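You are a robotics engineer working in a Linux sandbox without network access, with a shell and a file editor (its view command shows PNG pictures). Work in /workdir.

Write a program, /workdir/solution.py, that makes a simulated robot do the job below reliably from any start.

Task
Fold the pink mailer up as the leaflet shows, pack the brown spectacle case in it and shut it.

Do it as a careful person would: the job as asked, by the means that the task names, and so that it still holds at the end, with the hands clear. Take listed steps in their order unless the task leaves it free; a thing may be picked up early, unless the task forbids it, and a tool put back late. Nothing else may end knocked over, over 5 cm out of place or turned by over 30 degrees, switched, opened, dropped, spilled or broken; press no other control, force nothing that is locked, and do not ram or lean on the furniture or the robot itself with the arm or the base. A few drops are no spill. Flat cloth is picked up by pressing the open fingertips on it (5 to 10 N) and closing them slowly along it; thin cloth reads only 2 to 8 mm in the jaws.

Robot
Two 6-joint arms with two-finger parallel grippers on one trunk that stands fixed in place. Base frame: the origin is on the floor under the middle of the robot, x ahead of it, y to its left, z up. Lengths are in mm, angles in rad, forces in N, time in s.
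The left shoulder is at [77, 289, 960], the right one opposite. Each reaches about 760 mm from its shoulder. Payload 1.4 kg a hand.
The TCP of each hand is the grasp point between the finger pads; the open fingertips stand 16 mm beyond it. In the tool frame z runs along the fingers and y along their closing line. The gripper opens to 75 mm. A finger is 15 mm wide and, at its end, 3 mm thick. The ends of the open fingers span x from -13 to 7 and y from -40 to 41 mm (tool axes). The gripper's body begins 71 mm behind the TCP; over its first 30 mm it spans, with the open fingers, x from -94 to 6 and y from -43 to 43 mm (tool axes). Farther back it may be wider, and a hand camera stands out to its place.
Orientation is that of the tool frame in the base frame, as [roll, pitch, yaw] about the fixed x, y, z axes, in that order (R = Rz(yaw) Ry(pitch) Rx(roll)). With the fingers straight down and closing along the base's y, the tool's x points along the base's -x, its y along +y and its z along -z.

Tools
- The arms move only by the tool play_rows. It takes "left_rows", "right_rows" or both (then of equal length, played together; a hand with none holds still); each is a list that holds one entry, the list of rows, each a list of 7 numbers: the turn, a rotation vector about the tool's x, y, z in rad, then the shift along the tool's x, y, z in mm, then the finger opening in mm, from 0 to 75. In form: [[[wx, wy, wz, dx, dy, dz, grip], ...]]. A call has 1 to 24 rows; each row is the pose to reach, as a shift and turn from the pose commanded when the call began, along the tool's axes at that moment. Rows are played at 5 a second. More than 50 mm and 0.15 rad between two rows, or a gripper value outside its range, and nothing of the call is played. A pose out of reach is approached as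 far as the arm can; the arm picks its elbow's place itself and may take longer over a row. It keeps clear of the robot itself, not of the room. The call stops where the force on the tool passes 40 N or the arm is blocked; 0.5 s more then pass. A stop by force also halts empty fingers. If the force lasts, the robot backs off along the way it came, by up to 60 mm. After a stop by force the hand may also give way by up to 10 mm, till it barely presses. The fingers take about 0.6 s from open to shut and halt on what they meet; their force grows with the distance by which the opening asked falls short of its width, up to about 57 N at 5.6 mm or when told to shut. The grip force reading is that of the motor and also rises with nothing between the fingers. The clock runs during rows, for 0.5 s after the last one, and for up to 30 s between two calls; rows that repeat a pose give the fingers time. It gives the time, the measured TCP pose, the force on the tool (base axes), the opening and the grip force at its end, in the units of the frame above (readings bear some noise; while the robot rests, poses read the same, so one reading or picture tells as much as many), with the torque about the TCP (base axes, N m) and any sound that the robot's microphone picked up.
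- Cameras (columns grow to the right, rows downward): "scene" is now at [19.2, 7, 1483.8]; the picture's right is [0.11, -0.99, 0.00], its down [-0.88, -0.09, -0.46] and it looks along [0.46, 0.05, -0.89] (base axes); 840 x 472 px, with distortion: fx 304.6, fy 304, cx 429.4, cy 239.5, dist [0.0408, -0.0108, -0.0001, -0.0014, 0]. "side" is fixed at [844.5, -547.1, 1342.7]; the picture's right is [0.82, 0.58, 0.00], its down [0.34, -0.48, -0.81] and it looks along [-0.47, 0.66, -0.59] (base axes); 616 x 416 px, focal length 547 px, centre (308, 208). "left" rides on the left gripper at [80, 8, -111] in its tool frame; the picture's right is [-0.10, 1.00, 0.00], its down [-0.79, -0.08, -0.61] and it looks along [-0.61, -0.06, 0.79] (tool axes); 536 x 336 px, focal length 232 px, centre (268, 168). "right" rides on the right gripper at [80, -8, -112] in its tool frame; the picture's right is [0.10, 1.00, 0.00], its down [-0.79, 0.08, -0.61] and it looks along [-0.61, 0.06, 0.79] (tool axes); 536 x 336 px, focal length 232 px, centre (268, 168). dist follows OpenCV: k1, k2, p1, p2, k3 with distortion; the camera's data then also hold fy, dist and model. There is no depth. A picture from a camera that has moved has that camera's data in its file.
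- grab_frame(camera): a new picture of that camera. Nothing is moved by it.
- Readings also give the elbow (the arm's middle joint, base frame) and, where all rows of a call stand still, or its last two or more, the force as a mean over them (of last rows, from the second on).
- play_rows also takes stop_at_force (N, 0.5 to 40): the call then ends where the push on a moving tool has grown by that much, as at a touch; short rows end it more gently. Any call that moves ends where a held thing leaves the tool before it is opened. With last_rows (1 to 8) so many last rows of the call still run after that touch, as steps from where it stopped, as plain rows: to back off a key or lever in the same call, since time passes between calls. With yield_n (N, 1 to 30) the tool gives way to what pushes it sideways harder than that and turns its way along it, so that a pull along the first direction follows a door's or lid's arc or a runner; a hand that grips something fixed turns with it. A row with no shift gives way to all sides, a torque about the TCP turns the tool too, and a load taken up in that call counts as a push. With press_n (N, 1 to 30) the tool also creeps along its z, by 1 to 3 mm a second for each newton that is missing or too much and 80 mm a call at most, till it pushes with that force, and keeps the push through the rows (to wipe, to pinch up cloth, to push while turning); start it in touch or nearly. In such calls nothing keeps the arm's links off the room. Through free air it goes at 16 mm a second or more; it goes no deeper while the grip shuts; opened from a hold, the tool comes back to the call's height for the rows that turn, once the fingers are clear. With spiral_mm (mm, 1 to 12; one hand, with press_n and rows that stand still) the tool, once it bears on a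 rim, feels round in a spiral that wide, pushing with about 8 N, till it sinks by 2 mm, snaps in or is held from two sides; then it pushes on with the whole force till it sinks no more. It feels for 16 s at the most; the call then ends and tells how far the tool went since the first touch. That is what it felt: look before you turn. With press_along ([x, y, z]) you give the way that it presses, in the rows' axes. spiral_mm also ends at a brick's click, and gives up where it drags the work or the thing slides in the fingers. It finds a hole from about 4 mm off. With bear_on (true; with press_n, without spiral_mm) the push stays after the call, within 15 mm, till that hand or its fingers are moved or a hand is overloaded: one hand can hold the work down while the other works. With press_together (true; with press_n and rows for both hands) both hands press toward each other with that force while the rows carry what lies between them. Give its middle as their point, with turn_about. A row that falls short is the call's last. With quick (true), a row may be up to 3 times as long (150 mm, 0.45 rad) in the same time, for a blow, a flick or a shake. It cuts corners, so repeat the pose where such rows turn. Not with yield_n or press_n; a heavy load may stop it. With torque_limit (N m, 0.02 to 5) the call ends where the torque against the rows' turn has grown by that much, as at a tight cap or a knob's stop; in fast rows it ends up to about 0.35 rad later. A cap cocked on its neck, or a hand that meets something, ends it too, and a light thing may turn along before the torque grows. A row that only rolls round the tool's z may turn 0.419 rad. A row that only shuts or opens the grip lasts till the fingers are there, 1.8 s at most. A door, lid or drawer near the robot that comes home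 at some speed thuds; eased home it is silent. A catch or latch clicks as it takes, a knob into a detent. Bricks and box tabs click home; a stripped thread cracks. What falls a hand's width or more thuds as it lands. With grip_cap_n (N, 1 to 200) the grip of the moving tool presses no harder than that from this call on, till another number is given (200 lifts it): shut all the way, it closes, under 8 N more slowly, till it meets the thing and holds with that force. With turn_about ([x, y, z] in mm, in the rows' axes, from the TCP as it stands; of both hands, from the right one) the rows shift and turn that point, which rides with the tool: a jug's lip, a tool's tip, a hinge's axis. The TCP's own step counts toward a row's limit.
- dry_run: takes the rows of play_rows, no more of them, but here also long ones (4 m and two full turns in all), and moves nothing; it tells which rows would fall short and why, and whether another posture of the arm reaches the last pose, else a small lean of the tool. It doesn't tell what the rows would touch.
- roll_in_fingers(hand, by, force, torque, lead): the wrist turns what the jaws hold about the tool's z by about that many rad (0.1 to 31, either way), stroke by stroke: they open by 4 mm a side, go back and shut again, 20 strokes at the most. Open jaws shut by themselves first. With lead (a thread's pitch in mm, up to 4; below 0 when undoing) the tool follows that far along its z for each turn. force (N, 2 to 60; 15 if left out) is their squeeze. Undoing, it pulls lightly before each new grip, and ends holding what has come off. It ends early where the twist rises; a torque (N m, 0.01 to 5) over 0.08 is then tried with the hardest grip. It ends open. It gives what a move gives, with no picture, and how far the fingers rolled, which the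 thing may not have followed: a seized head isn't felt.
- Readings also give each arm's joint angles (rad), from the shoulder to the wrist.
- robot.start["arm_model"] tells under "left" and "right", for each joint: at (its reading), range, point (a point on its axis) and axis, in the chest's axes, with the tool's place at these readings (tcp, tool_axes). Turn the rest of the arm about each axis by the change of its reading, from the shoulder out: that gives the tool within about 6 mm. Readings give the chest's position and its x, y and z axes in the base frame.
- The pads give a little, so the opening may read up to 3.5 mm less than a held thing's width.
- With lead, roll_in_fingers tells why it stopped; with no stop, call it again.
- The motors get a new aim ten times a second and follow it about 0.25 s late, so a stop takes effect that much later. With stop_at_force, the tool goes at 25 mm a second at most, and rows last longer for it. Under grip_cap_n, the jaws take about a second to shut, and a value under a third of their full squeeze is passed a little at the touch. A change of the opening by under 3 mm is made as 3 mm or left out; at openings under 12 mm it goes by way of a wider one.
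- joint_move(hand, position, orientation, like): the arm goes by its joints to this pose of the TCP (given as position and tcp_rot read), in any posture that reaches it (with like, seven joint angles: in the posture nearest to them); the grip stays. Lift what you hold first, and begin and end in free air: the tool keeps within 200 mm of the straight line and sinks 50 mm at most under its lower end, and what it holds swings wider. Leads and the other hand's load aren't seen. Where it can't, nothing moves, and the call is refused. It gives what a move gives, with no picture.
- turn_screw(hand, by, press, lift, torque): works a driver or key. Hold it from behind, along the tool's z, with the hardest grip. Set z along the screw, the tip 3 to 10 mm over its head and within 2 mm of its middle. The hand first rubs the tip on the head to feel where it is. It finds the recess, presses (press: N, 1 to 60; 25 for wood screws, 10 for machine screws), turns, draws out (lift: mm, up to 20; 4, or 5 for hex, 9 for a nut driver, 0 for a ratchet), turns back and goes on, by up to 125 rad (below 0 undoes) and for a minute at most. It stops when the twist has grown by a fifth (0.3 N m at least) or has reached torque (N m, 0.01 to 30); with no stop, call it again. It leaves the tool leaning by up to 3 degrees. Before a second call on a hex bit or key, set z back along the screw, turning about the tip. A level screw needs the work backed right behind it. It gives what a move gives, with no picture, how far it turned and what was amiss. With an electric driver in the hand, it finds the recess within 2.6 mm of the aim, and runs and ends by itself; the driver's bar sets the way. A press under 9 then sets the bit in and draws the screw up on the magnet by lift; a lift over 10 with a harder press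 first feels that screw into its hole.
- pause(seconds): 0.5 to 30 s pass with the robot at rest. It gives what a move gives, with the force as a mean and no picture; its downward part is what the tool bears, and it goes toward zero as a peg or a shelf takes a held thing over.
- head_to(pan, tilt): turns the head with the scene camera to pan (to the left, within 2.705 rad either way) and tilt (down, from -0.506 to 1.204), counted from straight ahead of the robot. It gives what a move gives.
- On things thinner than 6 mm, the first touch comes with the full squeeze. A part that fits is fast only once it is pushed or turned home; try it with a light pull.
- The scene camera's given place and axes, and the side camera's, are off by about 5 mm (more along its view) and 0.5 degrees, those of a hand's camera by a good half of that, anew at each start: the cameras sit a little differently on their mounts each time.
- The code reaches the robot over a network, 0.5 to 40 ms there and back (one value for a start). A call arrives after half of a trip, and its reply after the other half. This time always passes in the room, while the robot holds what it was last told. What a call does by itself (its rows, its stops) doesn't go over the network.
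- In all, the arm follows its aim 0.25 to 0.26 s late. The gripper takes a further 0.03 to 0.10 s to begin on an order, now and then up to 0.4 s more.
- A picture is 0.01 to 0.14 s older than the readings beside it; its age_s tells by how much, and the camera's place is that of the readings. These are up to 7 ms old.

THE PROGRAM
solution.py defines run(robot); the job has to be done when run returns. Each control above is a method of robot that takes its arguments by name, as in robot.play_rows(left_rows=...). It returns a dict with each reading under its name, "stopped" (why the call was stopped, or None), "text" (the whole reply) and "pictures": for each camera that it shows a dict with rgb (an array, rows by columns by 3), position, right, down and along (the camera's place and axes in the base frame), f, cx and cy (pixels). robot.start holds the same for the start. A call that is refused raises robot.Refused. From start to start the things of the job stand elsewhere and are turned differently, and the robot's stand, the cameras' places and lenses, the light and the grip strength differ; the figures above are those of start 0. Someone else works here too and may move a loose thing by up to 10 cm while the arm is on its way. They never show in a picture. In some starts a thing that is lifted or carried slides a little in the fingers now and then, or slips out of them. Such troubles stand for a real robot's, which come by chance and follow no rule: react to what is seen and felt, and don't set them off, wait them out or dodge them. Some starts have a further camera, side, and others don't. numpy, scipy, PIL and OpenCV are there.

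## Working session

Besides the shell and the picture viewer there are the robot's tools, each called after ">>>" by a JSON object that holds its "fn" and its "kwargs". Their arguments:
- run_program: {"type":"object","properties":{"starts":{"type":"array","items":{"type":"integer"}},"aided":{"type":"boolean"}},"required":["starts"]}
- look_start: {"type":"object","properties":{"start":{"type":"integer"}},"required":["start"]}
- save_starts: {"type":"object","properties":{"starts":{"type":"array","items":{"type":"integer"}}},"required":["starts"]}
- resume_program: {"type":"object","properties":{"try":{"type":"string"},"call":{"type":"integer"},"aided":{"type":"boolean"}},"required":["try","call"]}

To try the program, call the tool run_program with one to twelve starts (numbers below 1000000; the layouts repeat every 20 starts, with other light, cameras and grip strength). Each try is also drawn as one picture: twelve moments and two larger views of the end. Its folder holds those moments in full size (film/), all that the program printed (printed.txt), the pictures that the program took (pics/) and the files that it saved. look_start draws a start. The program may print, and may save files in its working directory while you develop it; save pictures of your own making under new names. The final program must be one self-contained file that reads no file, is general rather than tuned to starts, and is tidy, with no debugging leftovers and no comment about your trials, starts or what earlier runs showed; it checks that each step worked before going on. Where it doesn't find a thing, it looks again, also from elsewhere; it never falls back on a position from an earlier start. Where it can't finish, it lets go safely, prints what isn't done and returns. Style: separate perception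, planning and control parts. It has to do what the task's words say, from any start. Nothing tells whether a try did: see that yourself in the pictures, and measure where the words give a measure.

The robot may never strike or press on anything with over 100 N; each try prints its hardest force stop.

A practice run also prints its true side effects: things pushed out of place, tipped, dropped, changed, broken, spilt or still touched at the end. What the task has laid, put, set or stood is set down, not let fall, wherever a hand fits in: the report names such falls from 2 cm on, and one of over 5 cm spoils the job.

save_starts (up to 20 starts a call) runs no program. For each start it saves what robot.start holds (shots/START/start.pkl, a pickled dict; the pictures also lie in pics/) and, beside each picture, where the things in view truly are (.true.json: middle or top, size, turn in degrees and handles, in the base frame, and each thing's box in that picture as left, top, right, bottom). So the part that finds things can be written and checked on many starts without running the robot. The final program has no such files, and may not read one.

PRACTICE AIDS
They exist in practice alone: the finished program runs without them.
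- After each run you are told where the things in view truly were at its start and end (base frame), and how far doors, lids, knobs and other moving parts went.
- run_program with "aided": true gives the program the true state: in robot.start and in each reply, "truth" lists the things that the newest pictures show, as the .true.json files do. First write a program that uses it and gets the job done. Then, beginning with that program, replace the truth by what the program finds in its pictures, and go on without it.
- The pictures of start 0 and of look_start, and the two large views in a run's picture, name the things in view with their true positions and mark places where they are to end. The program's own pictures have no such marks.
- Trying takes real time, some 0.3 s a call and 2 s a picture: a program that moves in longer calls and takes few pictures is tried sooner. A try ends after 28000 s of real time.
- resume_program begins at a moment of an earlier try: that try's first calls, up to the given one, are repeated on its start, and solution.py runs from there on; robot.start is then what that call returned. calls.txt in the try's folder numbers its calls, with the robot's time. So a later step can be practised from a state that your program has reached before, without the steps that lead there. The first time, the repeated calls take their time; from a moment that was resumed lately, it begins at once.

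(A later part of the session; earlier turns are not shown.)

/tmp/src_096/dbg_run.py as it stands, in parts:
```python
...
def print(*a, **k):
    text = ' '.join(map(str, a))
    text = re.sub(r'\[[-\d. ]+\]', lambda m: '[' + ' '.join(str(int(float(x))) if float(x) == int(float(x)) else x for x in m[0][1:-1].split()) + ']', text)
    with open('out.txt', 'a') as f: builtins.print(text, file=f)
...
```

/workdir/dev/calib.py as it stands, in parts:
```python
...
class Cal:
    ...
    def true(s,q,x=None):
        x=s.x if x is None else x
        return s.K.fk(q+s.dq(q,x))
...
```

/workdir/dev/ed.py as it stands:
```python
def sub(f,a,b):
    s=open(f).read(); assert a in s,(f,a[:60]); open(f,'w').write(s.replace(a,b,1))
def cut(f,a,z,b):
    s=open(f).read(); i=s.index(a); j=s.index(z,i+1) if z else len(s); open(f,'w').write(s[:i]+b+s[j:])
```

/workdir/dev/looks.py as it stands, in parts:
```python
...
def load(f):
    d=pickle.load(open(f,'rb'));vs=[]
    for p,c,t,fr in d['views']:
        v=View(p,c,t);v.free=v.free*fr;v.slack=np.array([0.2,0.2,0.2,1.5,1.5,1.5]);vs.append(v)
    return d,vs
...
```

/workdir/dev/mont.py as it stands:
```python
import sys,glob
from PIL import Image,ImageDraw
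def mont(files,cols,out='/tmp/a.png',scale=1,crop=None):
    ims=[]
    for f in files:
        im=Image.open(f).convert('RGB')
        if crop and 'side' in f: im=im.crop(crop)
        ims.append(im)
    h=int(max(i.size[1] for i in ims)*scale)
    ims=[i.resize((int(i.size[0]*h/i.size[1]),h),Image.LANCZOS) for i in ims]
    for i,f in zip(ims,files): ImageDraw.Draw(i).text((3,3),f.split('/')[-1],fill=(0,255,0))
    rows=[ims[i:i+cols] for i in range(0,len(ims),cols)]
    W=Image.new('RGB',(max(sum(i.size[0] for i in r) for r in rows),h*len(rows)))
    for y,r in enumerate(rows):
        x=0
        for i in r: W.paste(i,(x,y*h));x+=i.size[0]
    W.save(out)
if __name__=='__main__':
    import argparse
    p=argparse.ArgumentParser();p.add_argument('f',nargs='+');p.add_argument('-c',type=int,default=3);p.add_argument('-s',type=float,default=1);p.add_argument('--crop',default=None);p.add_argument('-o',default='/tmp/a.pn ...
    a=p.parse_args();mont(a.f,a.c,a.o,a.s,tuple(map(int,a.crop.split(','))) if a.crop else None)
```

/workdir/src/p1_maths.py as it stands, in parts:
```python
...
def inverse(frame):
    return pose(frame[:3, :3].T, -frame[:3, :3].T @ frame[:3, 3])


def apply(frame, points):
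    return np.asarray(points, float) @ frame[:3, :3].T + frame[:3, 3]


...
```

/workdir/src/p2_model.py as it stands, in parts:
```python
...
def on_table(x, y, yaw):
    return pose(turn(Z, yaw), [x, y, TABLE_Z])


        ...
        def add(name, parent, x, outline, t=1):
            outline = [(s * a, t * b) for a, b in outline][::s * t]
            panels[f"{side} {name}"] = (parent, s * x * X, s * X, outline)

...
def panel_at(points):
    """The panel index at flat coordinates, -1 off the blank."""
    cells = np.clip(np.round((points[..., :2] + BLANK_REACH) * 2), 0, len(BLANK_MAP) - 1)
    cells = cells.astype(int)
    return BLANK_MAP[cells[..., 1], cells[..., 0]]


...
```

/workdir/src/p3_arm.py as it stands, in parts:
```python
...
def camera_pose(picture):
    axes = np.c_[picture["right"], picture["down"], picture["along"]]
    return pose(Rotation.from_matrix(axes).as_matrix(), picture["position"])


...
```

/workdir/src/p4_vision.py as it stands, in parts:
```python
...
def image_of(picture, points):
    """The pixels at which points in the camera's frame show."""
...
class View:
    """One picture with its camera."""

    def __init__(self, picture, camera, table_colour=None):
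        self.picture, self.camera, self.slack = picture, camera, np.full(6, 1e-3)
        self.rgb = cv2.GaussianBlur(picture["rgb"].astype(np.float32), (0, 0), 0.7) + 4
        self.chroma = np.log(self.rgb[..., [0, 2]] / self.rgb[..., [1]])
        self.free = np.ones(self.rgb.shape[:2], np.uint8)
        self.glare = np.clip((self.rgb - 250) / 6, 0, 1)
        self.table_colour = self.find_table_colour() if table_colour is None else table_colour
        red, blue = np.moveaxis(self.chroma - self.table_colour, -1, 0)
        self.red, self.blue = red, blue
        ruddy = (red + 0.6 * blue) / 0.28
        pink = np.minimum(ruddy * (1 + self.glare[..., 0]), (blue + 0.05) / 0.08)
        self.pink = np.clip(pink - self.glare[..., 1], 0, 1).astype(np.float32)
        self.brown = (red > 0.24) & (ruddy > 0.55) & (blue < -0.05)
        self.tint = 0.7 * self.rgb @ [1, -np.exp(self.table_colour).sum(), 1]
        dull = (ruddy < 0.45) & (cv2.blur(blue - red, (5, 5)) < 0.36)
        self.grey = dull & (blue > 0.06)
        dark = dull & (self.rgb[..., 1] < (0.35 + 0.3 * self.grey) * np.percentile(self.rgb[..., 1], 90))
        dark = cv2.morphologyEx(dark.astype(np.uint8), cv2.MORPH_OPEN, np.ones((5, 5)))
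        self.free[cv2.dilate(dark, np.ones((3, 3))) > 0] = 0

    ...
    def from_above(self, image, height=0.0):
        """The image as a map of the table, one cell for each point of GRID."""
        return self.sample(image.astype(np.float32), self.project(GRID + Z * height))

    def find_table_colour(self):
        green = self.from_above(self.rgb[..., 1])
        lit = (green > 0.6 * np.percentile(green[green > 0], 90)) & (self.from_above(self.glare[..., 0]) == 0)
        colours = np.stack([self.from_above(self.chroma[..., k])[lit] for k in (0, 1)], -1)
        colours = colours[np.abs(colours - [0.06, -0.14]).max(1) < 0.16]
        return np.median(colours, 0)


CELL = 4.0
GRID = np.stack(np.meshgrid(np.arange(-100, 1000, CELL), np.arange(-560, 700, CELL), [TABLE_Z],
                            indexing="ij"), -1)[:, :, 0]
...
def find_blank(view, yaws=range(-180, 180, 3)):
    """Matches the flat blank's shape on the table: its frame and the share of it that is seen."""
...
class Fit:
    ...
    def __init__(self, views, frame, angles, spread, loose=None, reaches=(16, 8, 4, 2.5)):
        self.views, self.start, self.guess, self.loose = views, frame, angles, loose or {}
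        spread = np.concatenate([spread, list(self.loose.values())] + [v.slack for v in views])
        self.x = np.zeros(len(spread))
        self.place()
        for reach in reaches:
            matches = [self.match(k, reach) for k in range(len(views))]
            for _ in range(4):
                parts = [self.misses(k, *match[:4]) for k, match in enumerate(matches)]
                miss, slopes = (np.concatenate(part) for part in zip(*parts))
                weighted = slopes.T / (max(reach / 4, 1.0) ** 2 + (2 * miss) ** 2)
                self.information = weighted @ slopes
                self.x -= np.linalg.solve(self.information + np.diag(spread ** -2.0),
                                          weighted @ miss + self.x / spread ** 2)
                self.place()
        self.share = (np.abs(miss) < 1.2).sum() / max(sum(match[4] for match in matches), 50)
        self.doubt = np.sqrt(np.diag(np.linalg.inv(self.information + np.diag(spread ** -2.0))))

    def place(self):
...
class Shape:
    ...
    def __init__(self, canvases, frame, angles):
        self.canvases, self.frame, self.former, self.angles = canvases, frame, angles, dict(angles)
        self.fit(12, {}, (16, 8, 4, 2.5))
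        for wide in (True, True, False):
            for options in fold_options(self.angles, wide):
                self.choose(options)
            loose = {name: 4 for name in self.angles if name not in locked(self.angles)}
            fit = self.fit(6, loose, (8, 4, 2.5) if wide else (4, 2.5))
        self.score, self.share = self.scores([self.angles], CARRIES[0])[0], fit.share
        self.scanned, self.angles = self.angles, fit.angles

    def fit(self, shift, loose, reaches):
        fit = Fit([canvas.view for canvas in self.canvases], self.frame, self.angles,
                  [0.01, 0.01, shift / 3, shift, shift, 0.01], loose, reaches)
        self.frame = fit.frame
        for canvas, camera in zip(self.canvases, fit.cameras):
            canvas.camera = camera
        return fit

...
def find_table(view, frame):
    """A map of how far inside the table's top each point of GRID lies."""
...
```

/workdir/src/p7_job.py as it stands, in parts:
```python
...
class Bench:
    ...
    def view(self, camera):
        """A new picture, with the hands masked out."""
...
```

```bash
cd /workdir; P=runs/106_start24/pics; python3 dev/mont.py $P/000_right.png $P/027_right.png $P/032_right.png $P/039_right.png $P/000_left.png $P/004_left.png -c 3 -o /tmp/a.png; python3 -c "
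from PIL import Image; import numpy as np,glob
for f in ['000_right','027_right','032_right','039_right','004_left']:
    a=np.array(Image.open('$P/'+f+'.png').convert('RGB')).reshape(-1,3); print(f,np.percentile(a,[5,25,50,75],axis=0).astype(int).tolist())
"; cat $P/027_right.json
```

```text
000_right [[66, 62, 47], [114, 107, 88], [170, 171, 141], [253, 233, 215]]
027_right [[86, 78, 68], [122, 107, 98], [252, 252, 237], [255, 255, 255]]
032_right [[76, 70, 61], [109, 99, 89], [209, 186, 195], [255, 255, 254]]
039_right [[100, 92, 84], [146, 163, 157], [253, 253, 253], [255, 255, 255]]
004_left [[48, 44, 40], [65, 58, 54], [142, 127, 116], [227, 182, 173]]
{"position": [248.7, -77.8, 943.7], "right": [-0.9353, 0.2903, 0.2024], "down": [0.3393, 0.5731, 0.7459], "along": [0.1005, 0.7663, -0.6345], "f": 232.2, "cx": 268.0, "cy": 168.0, "age_s": 0.044}
```

View /tmp/a.png

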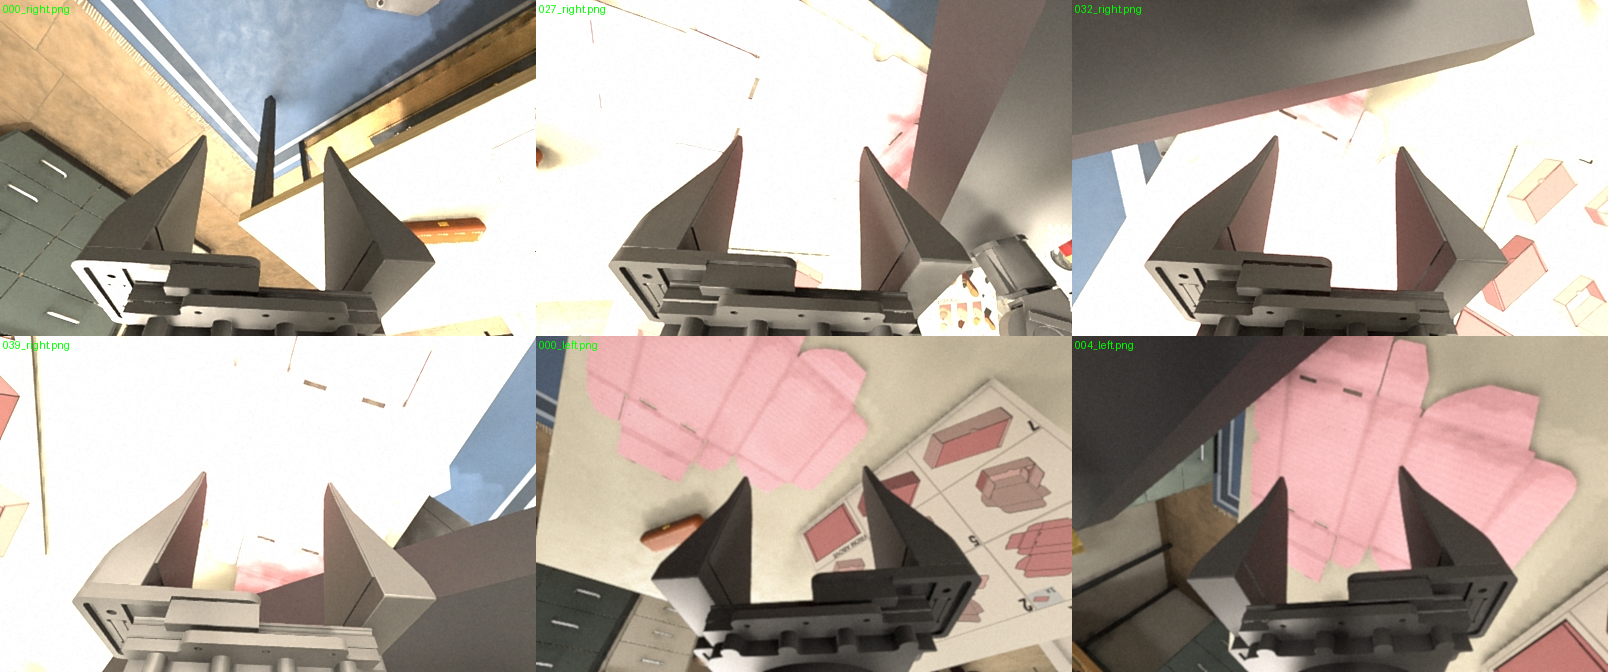

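>>> {"fn": "save_starts", "kwargs": {"starts": [1004,1024,1044,1064,1084,1104,1001,1002,1003,1005,1006,1007,1008,1009,1010,1011,1012,1013,1014,1015]}}

```text
shots/1004: start.pkl, pics/000_scene.true.json, pics/000_right.true.json, pics/000_left.true.json, pics/000_side.true.json
shots/1024: start.pkl, pics/000_scene.true.json, pics/000_right.true.json, pics/000_left.true.json, pics/000_side.true.json
shots/1044: start.pkl, pics/000_scene.true.json, pics/000_right.true.json, pics/000_left.true.json, pics/000_side.true.json
shots/1064: start.pkl, pics/000_scene.true.json, pics/000_right.true.json, pics/000_left.true.json, pics/000_side.true.json
shots/1084: start.pkl, pics/000_scene.true.json, pics/000_right.true.json, pics/000_left.true.json, pics/000_side.true.json
shots/1104: start.pkl, pics/000_scene.true.json, pics/000_right.true.json, pics/000_left.true.json, pics/000_side.true.json
shots/1001: start.pkl, pics/000_scene.true.json, pics/000_right.true.json, pics/000_left.true.json, pics/000_side.true.json
shots/1002: start.pkl, pics/000_scene.true.json, pics/000_right.true.json, pics/000_left.true.json, pics/000_side.true.json
shots/1003: start.pkl, pics/000_scene.true.json, pics/000_right.true.json, pics/000_left.true.json, pics/000_side.true.json
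shots/1005: start.pkl, pics/000_scene.true.json, pics/000_right.true.json, pics/000_left.true.json, pics/000_side.true.json
shots/1006: start.pkl, pics/000_scene.true.json, pics/000_right.true.json, pics/000_left.true.json, pics/000_side.true.json
shots/1007: start.pkl, pics/000_scene.true.json, pics/000_right.true.json, pics/000_left.true.json, pics/000_side.true.json
shots/1008: start.pkl, pics/000_scene.true.json, pics/000_right.true.json, pics/000_left.true.json, pics/000_side.true.json
shots/1009: start.pkl, pics/000_scene.true.json, pics/000_right.true.json, pics/000_left.true.json, pics/000_side.true.json
shots/1010: start.pkl, pics/000_scene.true.json, pics/000_right.true.json, pics/000_left.true.json, pics/000_side.true.json
shots/1011: start.pkl, pics/000_scene.true.json, pics/000_right.true.json, pics/000_left.true.json, pics/000_side.true.json
shots/1012: start.pkl, pics/000_scene.true.json, pics/000_right.true.json, pics/000_left.true.json, pics/000_side.true.json
shots/1013: start.pkl, pics/000_scene.true.json, pics/000_right.true.json, pics/000_left.true.json, pics/000_side.true.json
shots/1014: start.pkl, pics/000_scene.true.json, pics/000_right.true.json, pics/000_left.true.json, pics/000_side.true.json
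shots/1015: start.pkl, pics/000_scene.true.json, pics/000_right.true.json, pics/000_left.true.json, pics/000_side.true.json
```

```bash
cd /workdir; ls shots | tr '\n' ' '
```

```text
0 1 10 1001 1002 1003 1004 1005 1006 1007 1008 1009 1010 1011 1012 1013 1014 1015 1024 1044 1064 1084 11 1104 12 13 14 15 16 17 18 19 2 22 23 26 27 3 4 40 41 42 43 44 45 46 47 48 49 5 50 51 52 53 54 55 56 57 58 59 6 7 8 9 
```

```bash
cd /workdir; python3 -c "
from PIL import Image; import numpy as np,glob,os
R=[]
for d in sorted(glob.glob('shots/*'),key=lambda d:int(d[6:]))+['runs/106_start24']:
    r=[]
    for c in ('left','right','scene'):
        a=np.array(Image.open(f'{d}/pics/000_{c}.png').convert('RGB')).reshape(-1,3); r+=[round((a[:,1]>=250).mean()*100),round((a[:,2]>=250).mean()*100)]
    if max(r)>3: print(d,r)
"; python3 dev/mont.py $(for s in 4 44 1004 1024 1044 1064 1084 1104; do echo shots/$s/pics/000_right.png; done) -c 4 -s 0.7 -o /tmp/a.png
```

```text
shots/5 [0, 0, 4, 0, 0, 0]
shots/46 [0, 0, 6, 1, 0, 0]
shots/51 [0, 0, 13, 2, 2, 1]
shots/55 [0, 0, 0, 0, 4, 4]
shots/1001 [0, 0, 9, 7, 10, 4]
shots/1007 [0, 0, 0, 0, 4, 3]
shots/1009 [15, 2, 10, 1, 0, 0]
shots/1013 [14, 2, 0, 0, 1, 1]
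runs/106_start24 [0, 0, 23, 20, 1, 1]
```

View /tmp/a.png

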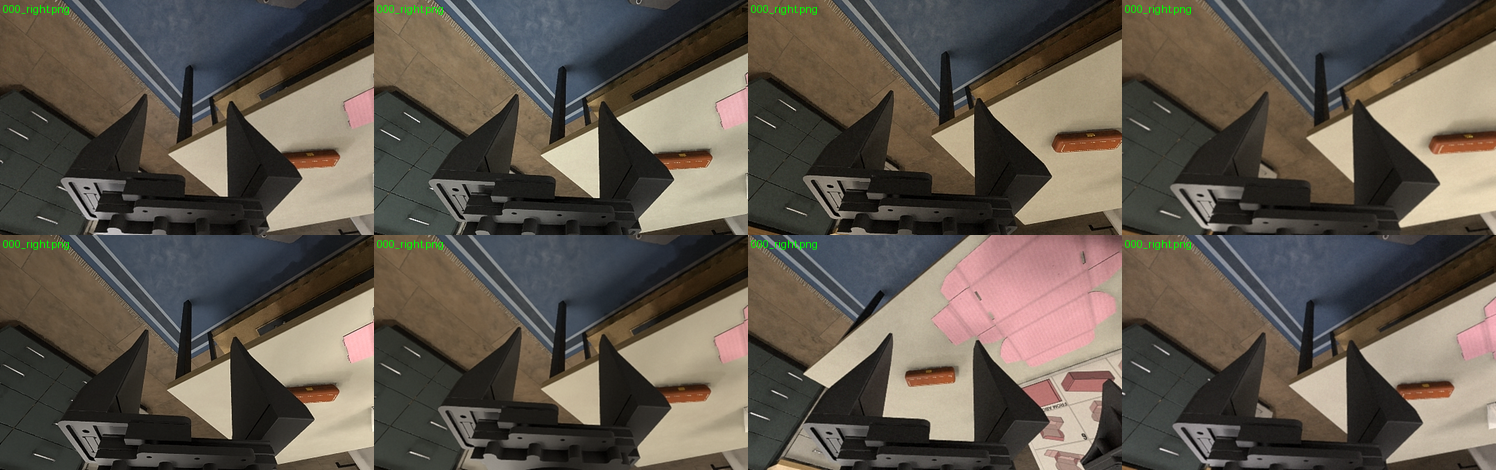

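```bash
cd /workdir; python3 dev/mont.py $(for s in 1001 1009 1013 51; do for c in left right scene; do echo shots/$s/pics/000_$c.png; done; done) -c 3 -s 0.6 -o /tmp/a.png
```

```text
(no output)
```

View /tmp/a.png

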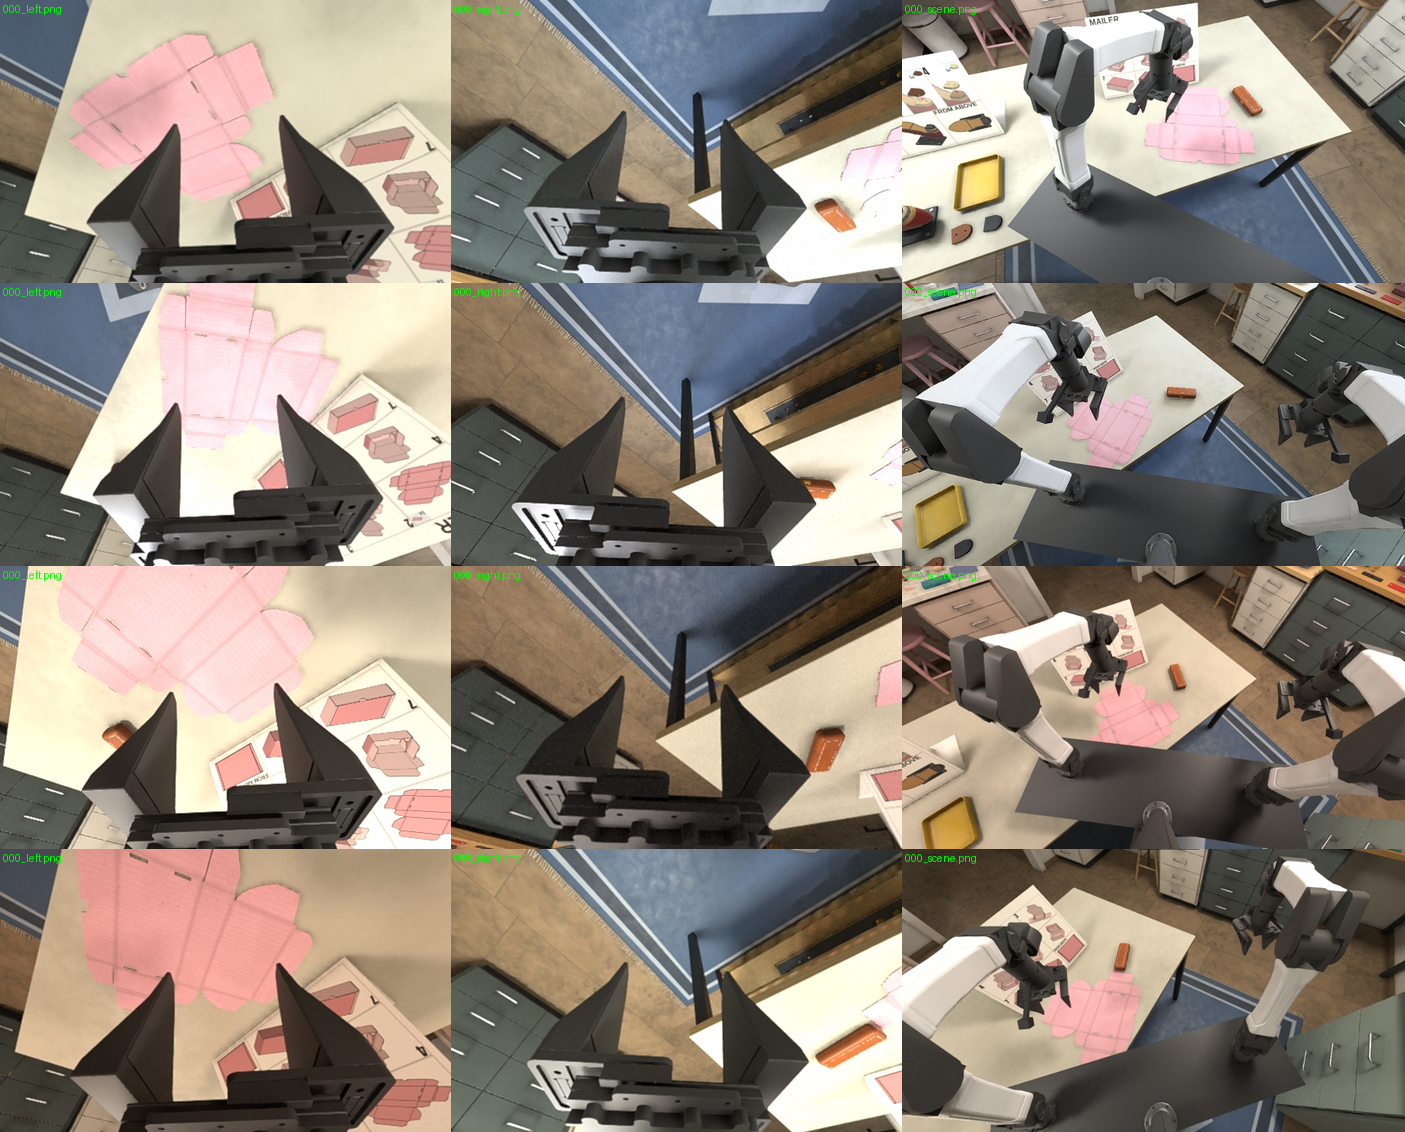

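>>> {"fn": "save_starts", "kwargs": {"starts": [2000,2001,2002,2003,2004,2005,2006,2007,2008,2009,2010,2011,2012,2013,2014,2015,2016,2017,2018,2019]}}

```text
shots/2000: start.pkl, pics/000_scene.true.json, pics/000_right.true.json, pics/000_left.true.json, pics/000_side.true.json
shots/2001: start.pkl, pics/000_scene.true.json, pics/000_right.true.json, pics/000_left.true.json, pics/000_side.true.json
shots/2002: start.pkl, pics/000_scene.true.json, pics/000_right.true.json, pics/000_left.true.json, pics/000_side.true.json
shots/2003: start.pkl, pics/000_scene.true.json, pics/000_right.true.json, pics/000_left.true.json, pics/000_side.true.json
shots/2004: start.pkl, pics/000_scene.true.json, pics/000_right.true.json, pics/000_left.true.json, pics/000_side.true.json
shots/2005: start.pkl, pics/000_scene.true.json, pics/000_right.true.json, pics/000_left.true.json, pics/000_side.true.json
shots/2006: start.pkl, pics/000_scene.true.json, pics/000_right.true.json, pics/000_left.true.json, pics/000_side.true.json
shots/2007: start.pkl, pics/000_scene.true.json, pics/000_right.true.json, pics/000_left.true.json, pics/000_side.true.json
shots/2008: start.pkl, pics/000_scene.true.json, pics/000_right.true.json, pics/000_left.true.json, pics/000_side.true.json
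shots/2009: start.pkl, pics/000_scene.true.json, pics/000_right.true.json, pics/000_left.true.json, pics/000_side.true.json
shots/2010: start.pkl, pics/000_scene.true.json, pics/000_right.true.json, pics/000_left.true.json, pics/000_side.true.json
shots/2011: start.pkl, pics/000_scene.true.json, pics/000_right.true.json, pics/000_left.true.json, pics/000_side.true.json
shots/2012: start.pkl, pics/000_scene.true.json, pics/000_right.true.json, pics/000_left.true.json, pics/000_side.true.json
shots/2013: start.pkl, pics/000_scene.true.json, pics/000_right.true.json, pics/000_left.true.json, pics/000_side.true.json
shots/2014: start.pkl, pics/000_scene.true.json, pics/000_right.true.json, pics/000_left.true.json, pics/000_side.true.json
shots/2015: start.pkl, pics/000_scene.true.json, pics/000_right.true.json, pics/000_left.true.json, pics/000_side.true.json
shots/2016: start.pkl, pics/000_scene.true.json, pics/000_right.true.json, pics/000_left.true.json, pics/000_side.true.json
shots/2017: start.pkl, pics/000_scene.true.json, pics/000_right.true.json, pics/000_left.true.json, pics/000_side.true.json
shots/2018: start.pkl, pics/000_scene.true.json, pics/000_right.true.json, pics/000_left.true.json, pics/000_side.true.json
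shots/2019: start.pkl, pics/000_scene.true.json, pics/000_right.true.json, pics/000_left.true.json, pics/000_side.true.json
```

>>> {"fn": "save_starts", "kwargs": {"starts": [2020,2021,2022,2023,2024,2025,2026,2027,2028,2029,2030,2031,2032,2033,2034,2035,2036,2037,2038,2039]}}

```text
shots/2020: start.pkl, pics/000_scene.true.json, pics/000_right.true.json, pics/000_left.true.json, pics/000_side.true.json
shots/2021: start.pkl, pics/000_scene.true.json, pics/000_right.true.json, pics/000_left.true.json, pics/000_side.true.json
shots/2022: start.pkl, pics/000_scene.true.json, pics/000_right.true.json, pics/000_left.true.json, pics/000_side.true.json
shots/2023: start.pkl, pics/000_scene.true.json, pics/000_right.true.json, pics/000_left.true.json, pics/000_side.true.json
shots/2024: start.pkl, pics/000_scene.true.json, pics/000_right.true.json, pics/000_left.true.json, pics/000_side.true.json
shots/2025: start.pkl, pics/000_scene.true.json, pics/000_right.true.json, pics/000_left.true.json, pics/000_side.true.json
shots/2026: start.pkl, pics/000_scene.true.json, pics/000_right.true.json, pics/000_left.true.json, pics/000_side.true.json
shots/2027: start.pkl, pics/000_scene.true.json, pics/000_right.true.json, pics/000_left.true.json, pics/000_side.true.json
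shots/2028: start.pkl, pics/000_scene.true.json, pics/000_right.true.json, pics/000_left.true.json, pics/000_side.true.json
shots/2029: start.pkl, pics/000_scene.true.json, pics/000_right.true.json, pics/000_left.true.json, pics/000_side.true.json
shots/2030: start.pkl, pics/000_scene.true.json, pics/000_right.true.json, pics/000_left.true.json, pics/000_side.true.json
shots/2031: start.pkl, pics/000_scene.true.json, pics/000_right.true.json, pics/000_left.true.json, pics/000_side.true.json
shots/2032: start.pkl, pics/000_scene.true.json, pics/000_right.true.json, pics/000_left.true.json, pics/000_side.true.json
shots/2033: start.pkl, pics/000_scene.true.json, pics/000_right.true.json, pics/000_left.true.json, pics/000_side.true.json
shots/2034: start.pkl, pics/000_scene.true.json, pics/000_right.true.json, pics/000_left.true.json, pics/000_side.true.json
shots/2035: start.pkl, pics/000_scene.true.json, pics/000_right.true.json, pics/000_left.true.json, pics/000_side.true.json
shots/2036: start.pkl, pics/000_scene.true.json, pics/000_right.true.json, pics/000_left.true.json, pics/000_side.true.json
shots/2037: start.pkl, pics/000_scene.true.json, pics/000_right.true.json, pics/000_left.true.json, pics/000_side.true.json
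shots/2038: start.pkl, pics/000_scene.true.json, pics/000_right.true.json, pics/000_left.true.json, pics/000_side.true.json
shots/2039: start.pkl, pics/000_scene.true.json, pics/000_right.true.json, pics/000_left.true.json, pics/000_side.true.json
```

>>> {"fn": "save_starts", "kwargs": {"starts": [2040,2041,2042,2043,2044,2045,2046,2047,2048,2049,2050,2051,2052,2053,2054,2055,2056,2057,2058,2059]}}

```text
shots/2040: start.pkl, pics/000_scene.true.json, pics/000_right.true.json, pics/000_left.true.json, pics/000_side.true.json
shots/2041: start.pkl, pics/000_scene.true.json, pics/000_right.true.json, pics/000_left.true.json, pics/000_side.true.json
shots/2042: start.pkl, pics/000_scene.true.json, pics/000_right.true.json, pics/000_left.true.json, pics/000_side.true.json
shots/2043: start.pkl, pics/000_scene.true.json, pics/000_right.true.json, pics/000_left.true.json, pics/000_side.true.json
shots/2044: start.pkl, pics/000_scene.true.json, pics/000_right.true.json, pics/000_left.true.json, pics/000_side.true.json
shots/2045: start.pkl, pics/000_scene.true.json, pics/000_right.true.json, pics/000_left.true.json, pics/000_side.true.json
shots/2046: start.pkl, pics/000_scene.true.json, pics/000_right.true.json, pics/000_left.true.json, pics/000_side.true.json
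shots/2047: start.pkl, pics/000_scene.true.json, pics/000_right.true.json, pics/000_left.true.json, pics/000_side.true.json
shots/2048: start.pkl, pics/000_scene.true.json, pics/000_right.true.json, pics/000_left.true.json, pics/000_side.true.json
shots/2049: start.pkl, pics/000_scene.true.json, pics/000_right.true.json, pics/000_left.true.json, pics/000_side.true.json
shots/2050: start.pkl, pics/000_scene.true.json, pics/000_right.true.json, pics/000_left.true.json, pics/000_side.true.json
shots/2051: start.pkl, pics/000_scene.true.json, pics/000_right.true.json, pics/000_left.true.json, pics/000_side.true.json
shots/2052: start.pkl, pics/000_scene.true.json, pics/000_right.true.json, pics/000_left.true.json, pics/000_side.true.json
shots/2053: start.pkl, pics/000_scene.true.json, pics/000_right.true.json, pics/000_left.true.json, pics/000_side.true.json
shots/2054: start.pkl, pics/000_scene.true.json, pics/000_right.true.json, pics/000_left.true.json, pics/000_side.true.json
shots/2055: start.pkl, pics/000_scene.true.json, pics/000_right.true.json, pics/000_left.true.json, pics/000_side.true.json
shots/2056: start.pkl, pics/000_scene.true.json, pics/000_right.true.json, pics/000_left.true.json, pics/000_side.true.json
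shots/2057: start.pkl, pics/000_scene.true.json, pics/000_right.true.json, pics/000_left.true.json, pics/000_side.true.json
shots/2058: start.pkl, pics/000_scene.true.json, pics/000_right.true.json, pics/000_left.true.json, pics/000_side.true.json
shots/2059: start.pkl, pics/000_scene.true.json, pics/000_right.true.json, pics/000_left.true.json, pics/000_side.true.json
```

>>> {"fn": "save_starts", "kwargs": {"starts": [2060,2061,2062,2063,2064,2065,2066,2067,2068,2069,2070,2071,2072,2073,2074,2075,2076,2077,2078,2079]}}

```text
shots/2060: start.pkl, pics/000_scene.true.json, pics/000_right.true.json, pics/000_left.true.json, pics/000_side.true.json
shots/2061: start.pkl, pics/000_scene.true.json, pics/000_right.true.json, pics/000_left.true.json, pics/000_side.true.json
shots/2062: start.pkl, pics/000_scene.true.json, pics/000_right.true.json, pics/000_left.true.json, pics/000_side.true.json
shots/2063: start.pkl, pics/000_scene.true.json, pics/000_right.true.json, pics/000_left.true.json, pics/000_side.true.json
shots/2064: start.pkl, pics/000_scene.true.json, pics/000_right.true.json, pics/000_left.true.json, pics/000_side.true.json
shots/2065: start.pkl, pics/000_scene.true.json, pics/000_right.true.json, pics/000_left.true.json, pics/000_side.true.json
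shots/2066: start.pkl, pics/000_scene.true.json, pics/000_right.true.json, pics/000_left.true.json, pics/000_side.true.json
shots/2067: start.pkl, pics/000_scene.true.json, pics/000_right.true.json, pics/000_left.true.json, pics/000_side.true.json
shots/2068: start.pkl, pics/000_scene.true.json, pics/000_right.true.json, pics/000_left.true.json, pics/000_side.true.json
shots/2069: start.pkl, pics/000_scene.true.json, pics/000_right.true.json, pics/000_left.true.json, pics/000_side.true.json
shots/2070: start.pkl, pics/000_scene.true.json, pics/000_right.true.json, pics/000_left.true.json, pics/000_side.true.json
shots/2071: start.pkl, pics/000_scene.true.json, pics/000_right.true.json, pics/000_left.true.json, pics/000_side.true.json
shots/2072: start.pkl, pics/000_scene.true.json, pics/000_right.true.json, pics/000_left.true.json, pics/000_side.true.json
shots/2073: start.pkl, pics/000_scene.true.json, pics/000_right.true.json, pics/000_left.true.json, pics/000_side.true.json
shots/2074: start.pkl, pics/000_scene.true.json, pics/000_right.true.json, pics/000_left.true.json, pics/000_side.true.json
shots/2075: start.pkl, pics/000_scene.true.json, pics/000_right.true.json, pics/000_left.true.json, pics/000_side.true.json
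shots/2076: start.pkl, pics/000_scene.true.json, pics/000_right.true.json, pics/000_left.true.json, pics/000_side.true.json
shots/2077: start.pkl, pics/000_scene.true.json, pics/000_right.true.json, pics/000_left.true.json, pics/000_side.true.json
shots/2078: start.pkl, pics/000_scene.true.json, pics/000_right.true.json, pics/000_left.true.json, pics/000_side.true.json
shots/2079: start.pkl, pics/000_scene.true.json, pics/000_right.true.json, pics/000_left.true.json, pics/000_side.true.json
```

```bash
cd /workdir; cat > dev/expo.py <<'E'
import glob,pickle,json,sys
exec(''.join(open(f).read() for f in sorted(glob.glob('/workdir/src/p[1-4]_*.py'))))
rows=[]
for d in sorted(glob.glob('shots/*'),key=lambda d:int(d[6:])):
    st=pickle.load(open(d+'/start.pkl','rb')); tr=json.load(open(d+'/pics/000_side.true.json'))
    tr=tr if isinstance(tr,list) else tr.get('things',tr)
    m=[t for t in tr if t['name']=='pink mailer'][0]; F=on_table(*m['centre'][:2],m['yaw'])
    P=np.array([(x,y,740) for x in range(560,760,8) for y in range(-330,-120,8)]+[(x,y,740) for x in range(480,640,8) for y in range(-120,100,8)],float)
    P=P[(panel_at(apply(inverse(F),P))<0)]
    for c in ('left','right','scene'):
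        p=st['pictures'][c]; px=image_of(p,apply(inverse(camera_pose(p)),P)); h,w=p['rgb'].shape[:2]
        ok=(px[:,0]>0)&(px[:,0]<w-1)&(px[:,1]>0)&(px[:,1]<h-1); px=px[ok].round().astype(int)
        if len(px)<20: continue
        v=p['rgb'][px[:,1],px[:,0]].astype(float); v=v[v[:,1]>=np.percentile(v[:,1],70)]
        rows.append((d[6:],c,np.median(v,0).astype(int).tolist()))
rows.sort(key=lambda r:-r[2][2]-r[2][1]); print(len(rows)); print(*rows[:22],sep='\n'); print('dark',*rows[-8:],sep='\n')
for k,n in ((0,'red'),(2,'blue')):
    R=[(round(float(np.log(r[2][k]/r[2][1])),2),r[0],r[1]) for r in rows if max(r[2])<250]; R.sort(); print(n,R[:4],R[-4:])
E
OMP_NUM_THREADS=1 python3 dev/expo.py
```

```text
432
('2072', 'right', [255, 255, 254])
('2036', 'left', [255, 255, 253])
('1001', 'right', [255, 255, 250])
('51', 'right', [255, 255, 239])
('2002', 'left', [255, 255, 239])
('46', 'right', [255, 255, 238])
('1009', 'left', [255, 255, 238])
('2026', 'right', [255, 255, 238])
('1009', 'right', [255, 254, 237])
('1013', 'left', [255, 255, 227])
('6', 'right', [241, 244, 229])
('2036', 'right', [253, 247, 226])
('2038', 'left', [245, 243, 230])
('2038', 'right', [250, 247, 226])
('2055', 'left', [251, 248, 225])
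('1001', 'scene', [243, 242, 224])
('2035', 'left', [255, 252, 214])
('9', 'right', [249, 243, 221])
('2057', 'left', [255, 247, 217])
('2019', 'scene', [237, 238, 225])
('1014', 'scene', [239, 237, 224])
('2046', 'right', [247, 243, 218])
dark
('7', 'right', [155, 144, 127])
('2044', 'right', [159, 145, 126])
('52', 'scene', [154, 142, 125])
('2037', 'right', [197, 137, 110])
('57', 'left', [124, 116, 110])
('2037', 'left', [64, 53, 43])
('2018', 'left', [56, 49, 38])
('40', 'left', [47, 41, 37])
red [(-0.05, '1024', 'left'), (-0.04, '2040', 'left'), (-0.04, '41', 'right'), (-0.02, '2047', 'right')] [(0.19, '2037', 'left'), (0.19, '2050', 'left'), (0.36, '2037', 'right'), (0.4, '2076', 'right')]
blue [(-0.34, '2076', 'right'), (-0.25, '2018', 'left'), (-0.23, '1010', 'scene'), (-0.23, '2062', 'right')] [(-0.03, '1006', 'scene'), (-0.02, '17', 'scene'), (-0.01, '1014', 'left'), (0.03, '2060', 'right')]
```

```bash
cd /workdir; python3 dev/mont.py $(for s in 2072 2036 2002 2026 2037 2076; do for c in left right; do echo shots/$s/pics/000_$c.png; done; done) -c 4 -s 0.7 -o /tmp/a.png
```

```text
(no output)
```

View /tmp/a.png

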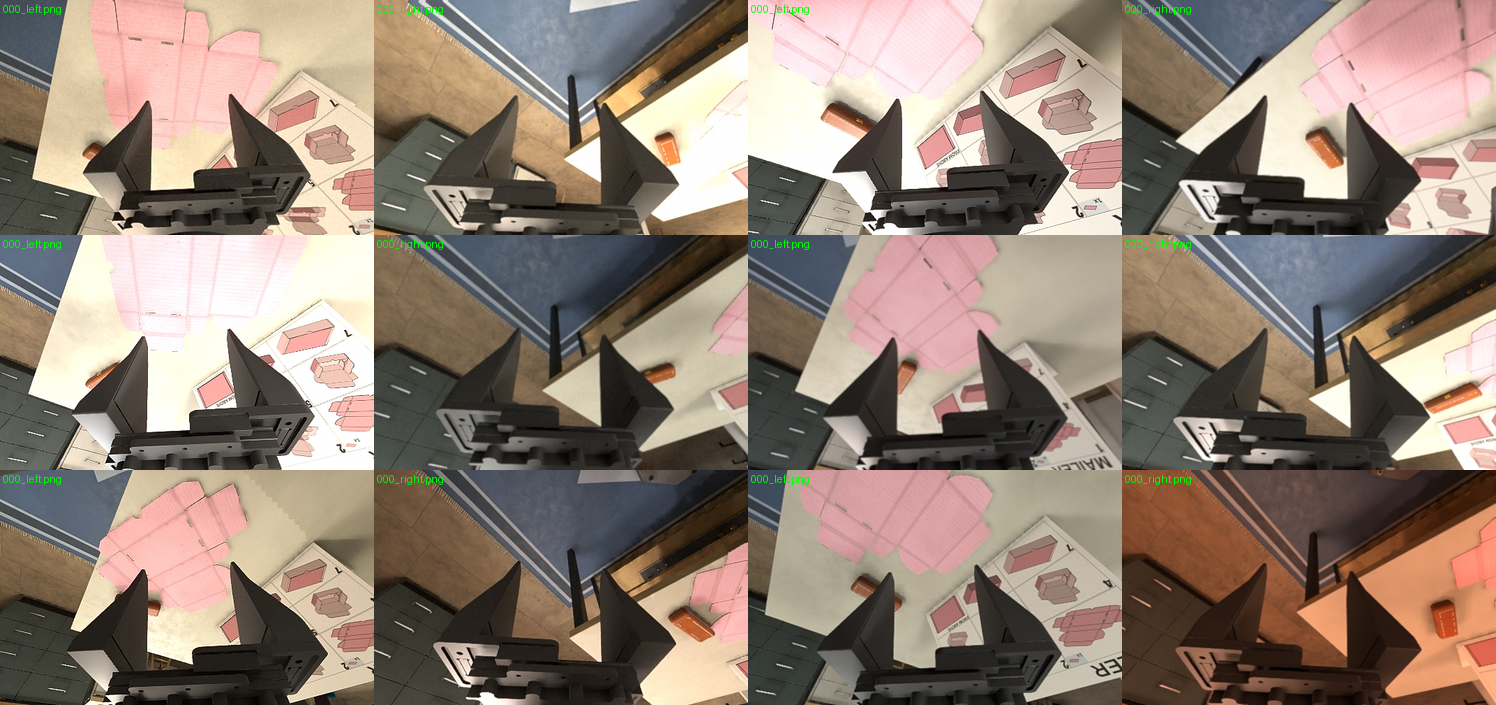

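```bash
cd /workdir; cat > dev/cast.py <<'E'
import glob,pickle,json,sys,warnings
warnings.simplefilter('ignore')
exec(''.join(open(f).read() for f in sorted(glob.glob('/workdir/src/p[1-4]_*.py'))))
from PIL import Image
def new(self):
    green = self.from_above(self.rgb[..., 1] * (self.glare.max(-1) == 0))
    colours = np.stack([self.from_above(self.chroma[..., k]) for k in (0, 1)], -1)
    top = np.percentile(green[green > 0], 90)
    likely = np.median(colours[green > top], 0)
    return np.median(colours[(green > 0.6 * top) & (np.abs(colours - likely).max(-1) < 0.13)], 0)
def load(f):
    p=json.load(open(f[:-4]+'.json')); p['rgb']=np.array(Image.open(f).convert('RGB')); return p
files=[f'{d}/pics/000_{c}.png' for d in glob.glob('shots/*') for c in ('left','scene')]
for d in glob.glob('runs/1[0-3]*'):
    for c in ('left','right','scene'):
        fs=sorted(glob.glob(f'{d}/pics/0[0-4]?_{c}.png'))
        if len(fs)>2: files.append(fs[1])
D=[]
for f in files:
    p=load(f); v=View(p,camera_pose(p),np.zeros(2)); a,b=v.find_table_colour(),new(v); D.append(np.abs(a-b).max())
    if not D[-1]<.025: print(f,a.round(2),b.round(2))
print(len(D),np.nanpercentile(D,[50,90]))
E
OMP_NUM_THREADS=1 python3 dev/cast.py
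```

```text
shots/2057/pics/000_left.png [ 0.05 -0.08] [ 0.05 -0.11]
shots/2038/pics/000_scene.png [ 0.05 -0.08] [ 0.03 -0.04]
shots/2002/pics/000_left.png [ 0.05 -0.05] [ 0.02 -0.03]
runs/121_start33/pics/004_left.png [ 0.   -0.05] [0.25 0.05]
runs/102_start23/pics/004_left.png [ 0.02 -0.09] [0.29 0.02]
runs/102_start22/pics/005_left.png [ 0.05 -0.09] [ 0.07 -0.12]
runs/131_start64/pics/004_left.png [ 0.05 -0.14] [ 0.28 -0.03]
runs/124_start43/pics/005_left.png [ 0.08 -0.11] [0.02 0.03]
runs/118_start33/pics/004_left.png [ 0.   -0.05] [0.25 0.05]
runs/124_start51/pics/027_right.png [ 0.04 -0.16] [ 0.03 -0.08]
runs/121_start44/pics/004_left.png [ 0.04 -0.13] [ 0.29 -0.01]
runs/131_start59/pics/005_left.png [ 0.08 -0.14] [ 0.33 -0.01]
runs/106_start23/pics/005_left.png [ 0.03 -0.09] [0.28 0.02]
runs/121_start39/pics/005_left.png [ 0.08 -0.14] [ 0.33 -0.01]
432 [0.00044775 0.00306406]
```

```bash
cd /workdir; cat dev/ed.py; mkdir -p dev/bak132; cp src/p*.py src/dbg*.py dev/bak132/; cat > /tmp/e.py <<'E'
exec(open('/workdir/dev/ed.py').read())
sub('p4_vision.py','''        self.doubt = np.sqrt(np.diag(np.linalg.inv(self.information + np.diag(spread ** -2.0))))
''','')
sub('p4_vision.py','self.scanned, self.angles = self.angles, fit.angles','self.angles = fit.angles')
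sub('p4_vision.py','''    """One picture with its camera."""

    def __init__(self, picture, camera, table_colour=None):''','''    """One picture with its camera. Its colours are judged against that of the table in it."""

    def __init__(self, picture, camera, table_colour):''')
sub('p4_vision.py','''        self.table_colour = self.find_table_colour() if table_colour is None else table_colour
        red, blue = np.moveaxis(self.chroma - self.table_colour, -1, 0)
''','''        red, blue = np.moveaxis(self.chroma - table_colour, -1, 0)
''')
sub('p4_vision.py','-np.exp(self.table_colour).sum()','-np.exp(table_colour).sum()')
cut('p4_vision.py','    def find_table_colour(self):','CELL = 4.0','''    def colours(self, cells):
        """The colours of those of the cells that are well lit, but not so well that they glare."""
        green = self.from_above(self.rgb[..., 1])
        lit = green > 0.6 * np.percentile(green[green > 0], 90)
        usable = cells & lit & (self.from_above(self.glare.max(-1)) == 0)
        return np.stack([self.from_above(self.chroma[..., k])[usable] for k in (0, 1)], -1)


def find_table_colour(views, cells=True):
    """The most common colour that one camera's views show at the cells of GRID."""
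    colours = np.vstack([view.colours(cells) for view in views] + [BEIGE] * 20)
    middle = np.median(colours, 0)
    off = np.abs(colours - middle).max(1)
    return np.median(colours[off <= np.percentile(off, 70)], 0)


BEIGE = np.array([0.05, -0.12])
''')
E
python3 /tmp/e.py; grep -n "BEIGE = " -A4 src/p4_vision.py
```

```text
def sub(f,a,b):
    s=open(f).read(); assert a in s,(f,a[:60]); open(f,'w').write(s.replace(a,b,1))
def cut(f,a,z,b):
    s=open(f).read(); i=s.index(a); j=s.index(z,i+1) if z else len(s); open(f,'w').write(s[:i]+b+s[j:])Traceback (most recent call last):
  File "/tmp/e.py", line 2, in <module>
    sub('p4_vision.py','''        self.doubt = np.sqrt(np.diag(np.linalg.inv(self.information + np.diag(spread ** -2.0))))
    ~~~^^^^^^^^^^^^^^^^^^^^^^^^^^^^^^^^^^^^^^^^^^^^^^^^^^^^^^^^^^^^^^^^^^^^^^^^^^^^^^^^^^^^^^^^^^^^^^^^^^^^^^^^^^^^^^^^^^^
    ''','')
    ^^^^^^^
  File "<string>", line 2, in sub
FileNotFoundError: [Errno 2] No such file or directory: 'p4_vision.py'
```

```bash
cd /workdir; cat > dev/cast.py <<'E'
import glob,pickle,json,sys,warnings
warnings.simplefilter('ignore')
exec(''.join(open(f).read() for f in sorted(glob.glob('/workdir/dev/bak132/p[1-4]_*.py'))))
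from PIL import Image
def new(self,bare):
    green = self.from_above(self.rgb[..., 1]) * bare
    lit = (green > 0.6 * np.percentile(green[green > 0], 90)) & (self.from_above(self.glare[..., 0]) == 0)
    colours = np.stack([self.from_above(self.chroma[..., k])[lit] for k in (0, 1)], -1)
    off = np.abs(colours - np.median(colours, 0)).max(1)
    return np.median(colours[off <= np.median(off)], 0), lit.sum()
def load(f):
    p=json.load(open(f[:-4]+'.json')); p['rgb']=np.array(Image.open(f).convert('RGB')); return p
D=[]
for d in glob.glob('shots/*'):
    p=load(d+'/pics/000_scene.png'); v=View(p,camera_pose(p)); a,(b,n)=v.table_colour,new(v,True); D.append(np.abs(a-b).max())
    if not D[-1]<.02: print(d,a.round(2),b.round(2),n)
print(len(D),np.nanpercentile(D,[50,90])); D=[]; seen=set()
for d in glob.glob('runs/1[0-3]*'):
    if d.split('_')[1] in seen or len(glob.glob(f'{d}/pics/0[0-4]?_right.png'))<4: continue
    seen.add(d.split('_')[1])
    p=load(sorted(glob.glob(f'{d}/pics/0[0-4]?_scene.png'))[1]); s=View(p,camera_pose(p)); F=find_blank(s,range(-180,180,6))[0]
    bare=(find_table(s,F)>20)&(panel_at(apply(inverse(F),GRID))<0)
    for c in ('left','right'):
        f=sorted(glob.glob(f'{d}/pics/0[0-4]?_{c}.png'))[1]
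        p=load(f); v=View(p,camera_pose(p),np.zeros(2)); a,(b,n)=v.find_table_colour(),new(v,bare); D.append(np.abs(a-b).max())
        if not D[-1]<.02 or n<400: print(f,a.round(2),b.round(2),n)
print(len(D),np.nanpercentile(D,[50,90]))
E
OMP_NUM_THREADS=1 python3 dev/cast.py
```

```text
shots/3 [-0.01 -0.12] [-0.01 -0.1 ] 34550
shots/2020 [-0.04 -0.06] [-0.06 -0.  ] 42086
shots/26 [ 0.06 -0.12] [ 0.05 -0.09] 40992
shots/27 [ 0.02 -0.06] [ 0.01 -0.02] 34523
shots/2018 [ 0.09 -0.18] [ 0.07 -0.13] 28513
shots/2038 [ 0.05 -0.08] [ 0.03 -0.04] 33521
shots/11 [ 0.04 -0.11] [ 0.04 -0.07] 42307
shots/2012 [ 0.03 -0.07] [0.01 0.02] 40744
shots/2040 [ 0.03 -0.13] [ 0.03 -0.09] 38809
shots/0 [ 0.08 -0.16] [ 0.08 -0.14] 41817
shots/2078 [ 0.03 -0.09] [ 0.01 -0.03] 36209
144 [0.00277564 0.00849612]
runs/121_start33/pics/004_left.png [ 0.   -0.05] [ 0.01 -0.09] 2785
runs/102_start23/pics/004_left.png [ 0.02 -0.09] [ 0.04 -0.12] 1513
runs/106_start24/pics/004_left.png [ 0.05 -0.11] [ 0.07 -0.14] 2504
runs/102_start22/pics/005_left.png [ 0.05 -0.09] [ 0.03 -0.02] 1500
runs/106_start30/pics/004_left.png [ 0.01 -0.02] [0.   0.02] 2709
runs/106_start31/pics/004_left.png [ 0.05 -0.11] [ 0.06 -0.13] 2437
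runs/131_start64/pics/004_left.png [ 0.05 -0.14] [ 0.05 -0.17] 2034
runs/124_start48/pics/005_left.png [ 0.04 -0.07] [ 0.04 -0.05] 10820
runs/131_start56/pics/004_left.png [ 0.03 -0.07] [ 0.04 -0.12] 2225
runs/124_start51/pics/027_right.png [ 0.04 -0.16] [ 0.03 -0.13] 554
runs/121_start44/pics/004_left.png [ 0.04 -0.13] [ 0.04 -0.15] 2129
runs/131_start59/pics/005_left.png [ 0.08 -0.14] [ 0.09 -0.16] 2014
runs/121_start39/pics/005_left.png [ 0.08 -0.14] [ 0.09 -0.16] 2082
runs/121_start39/pics/026_right.png [ 0.03 -0.04] [ 0.04 -0.13] 1995
92 [0.0034387  0.02297105]
```

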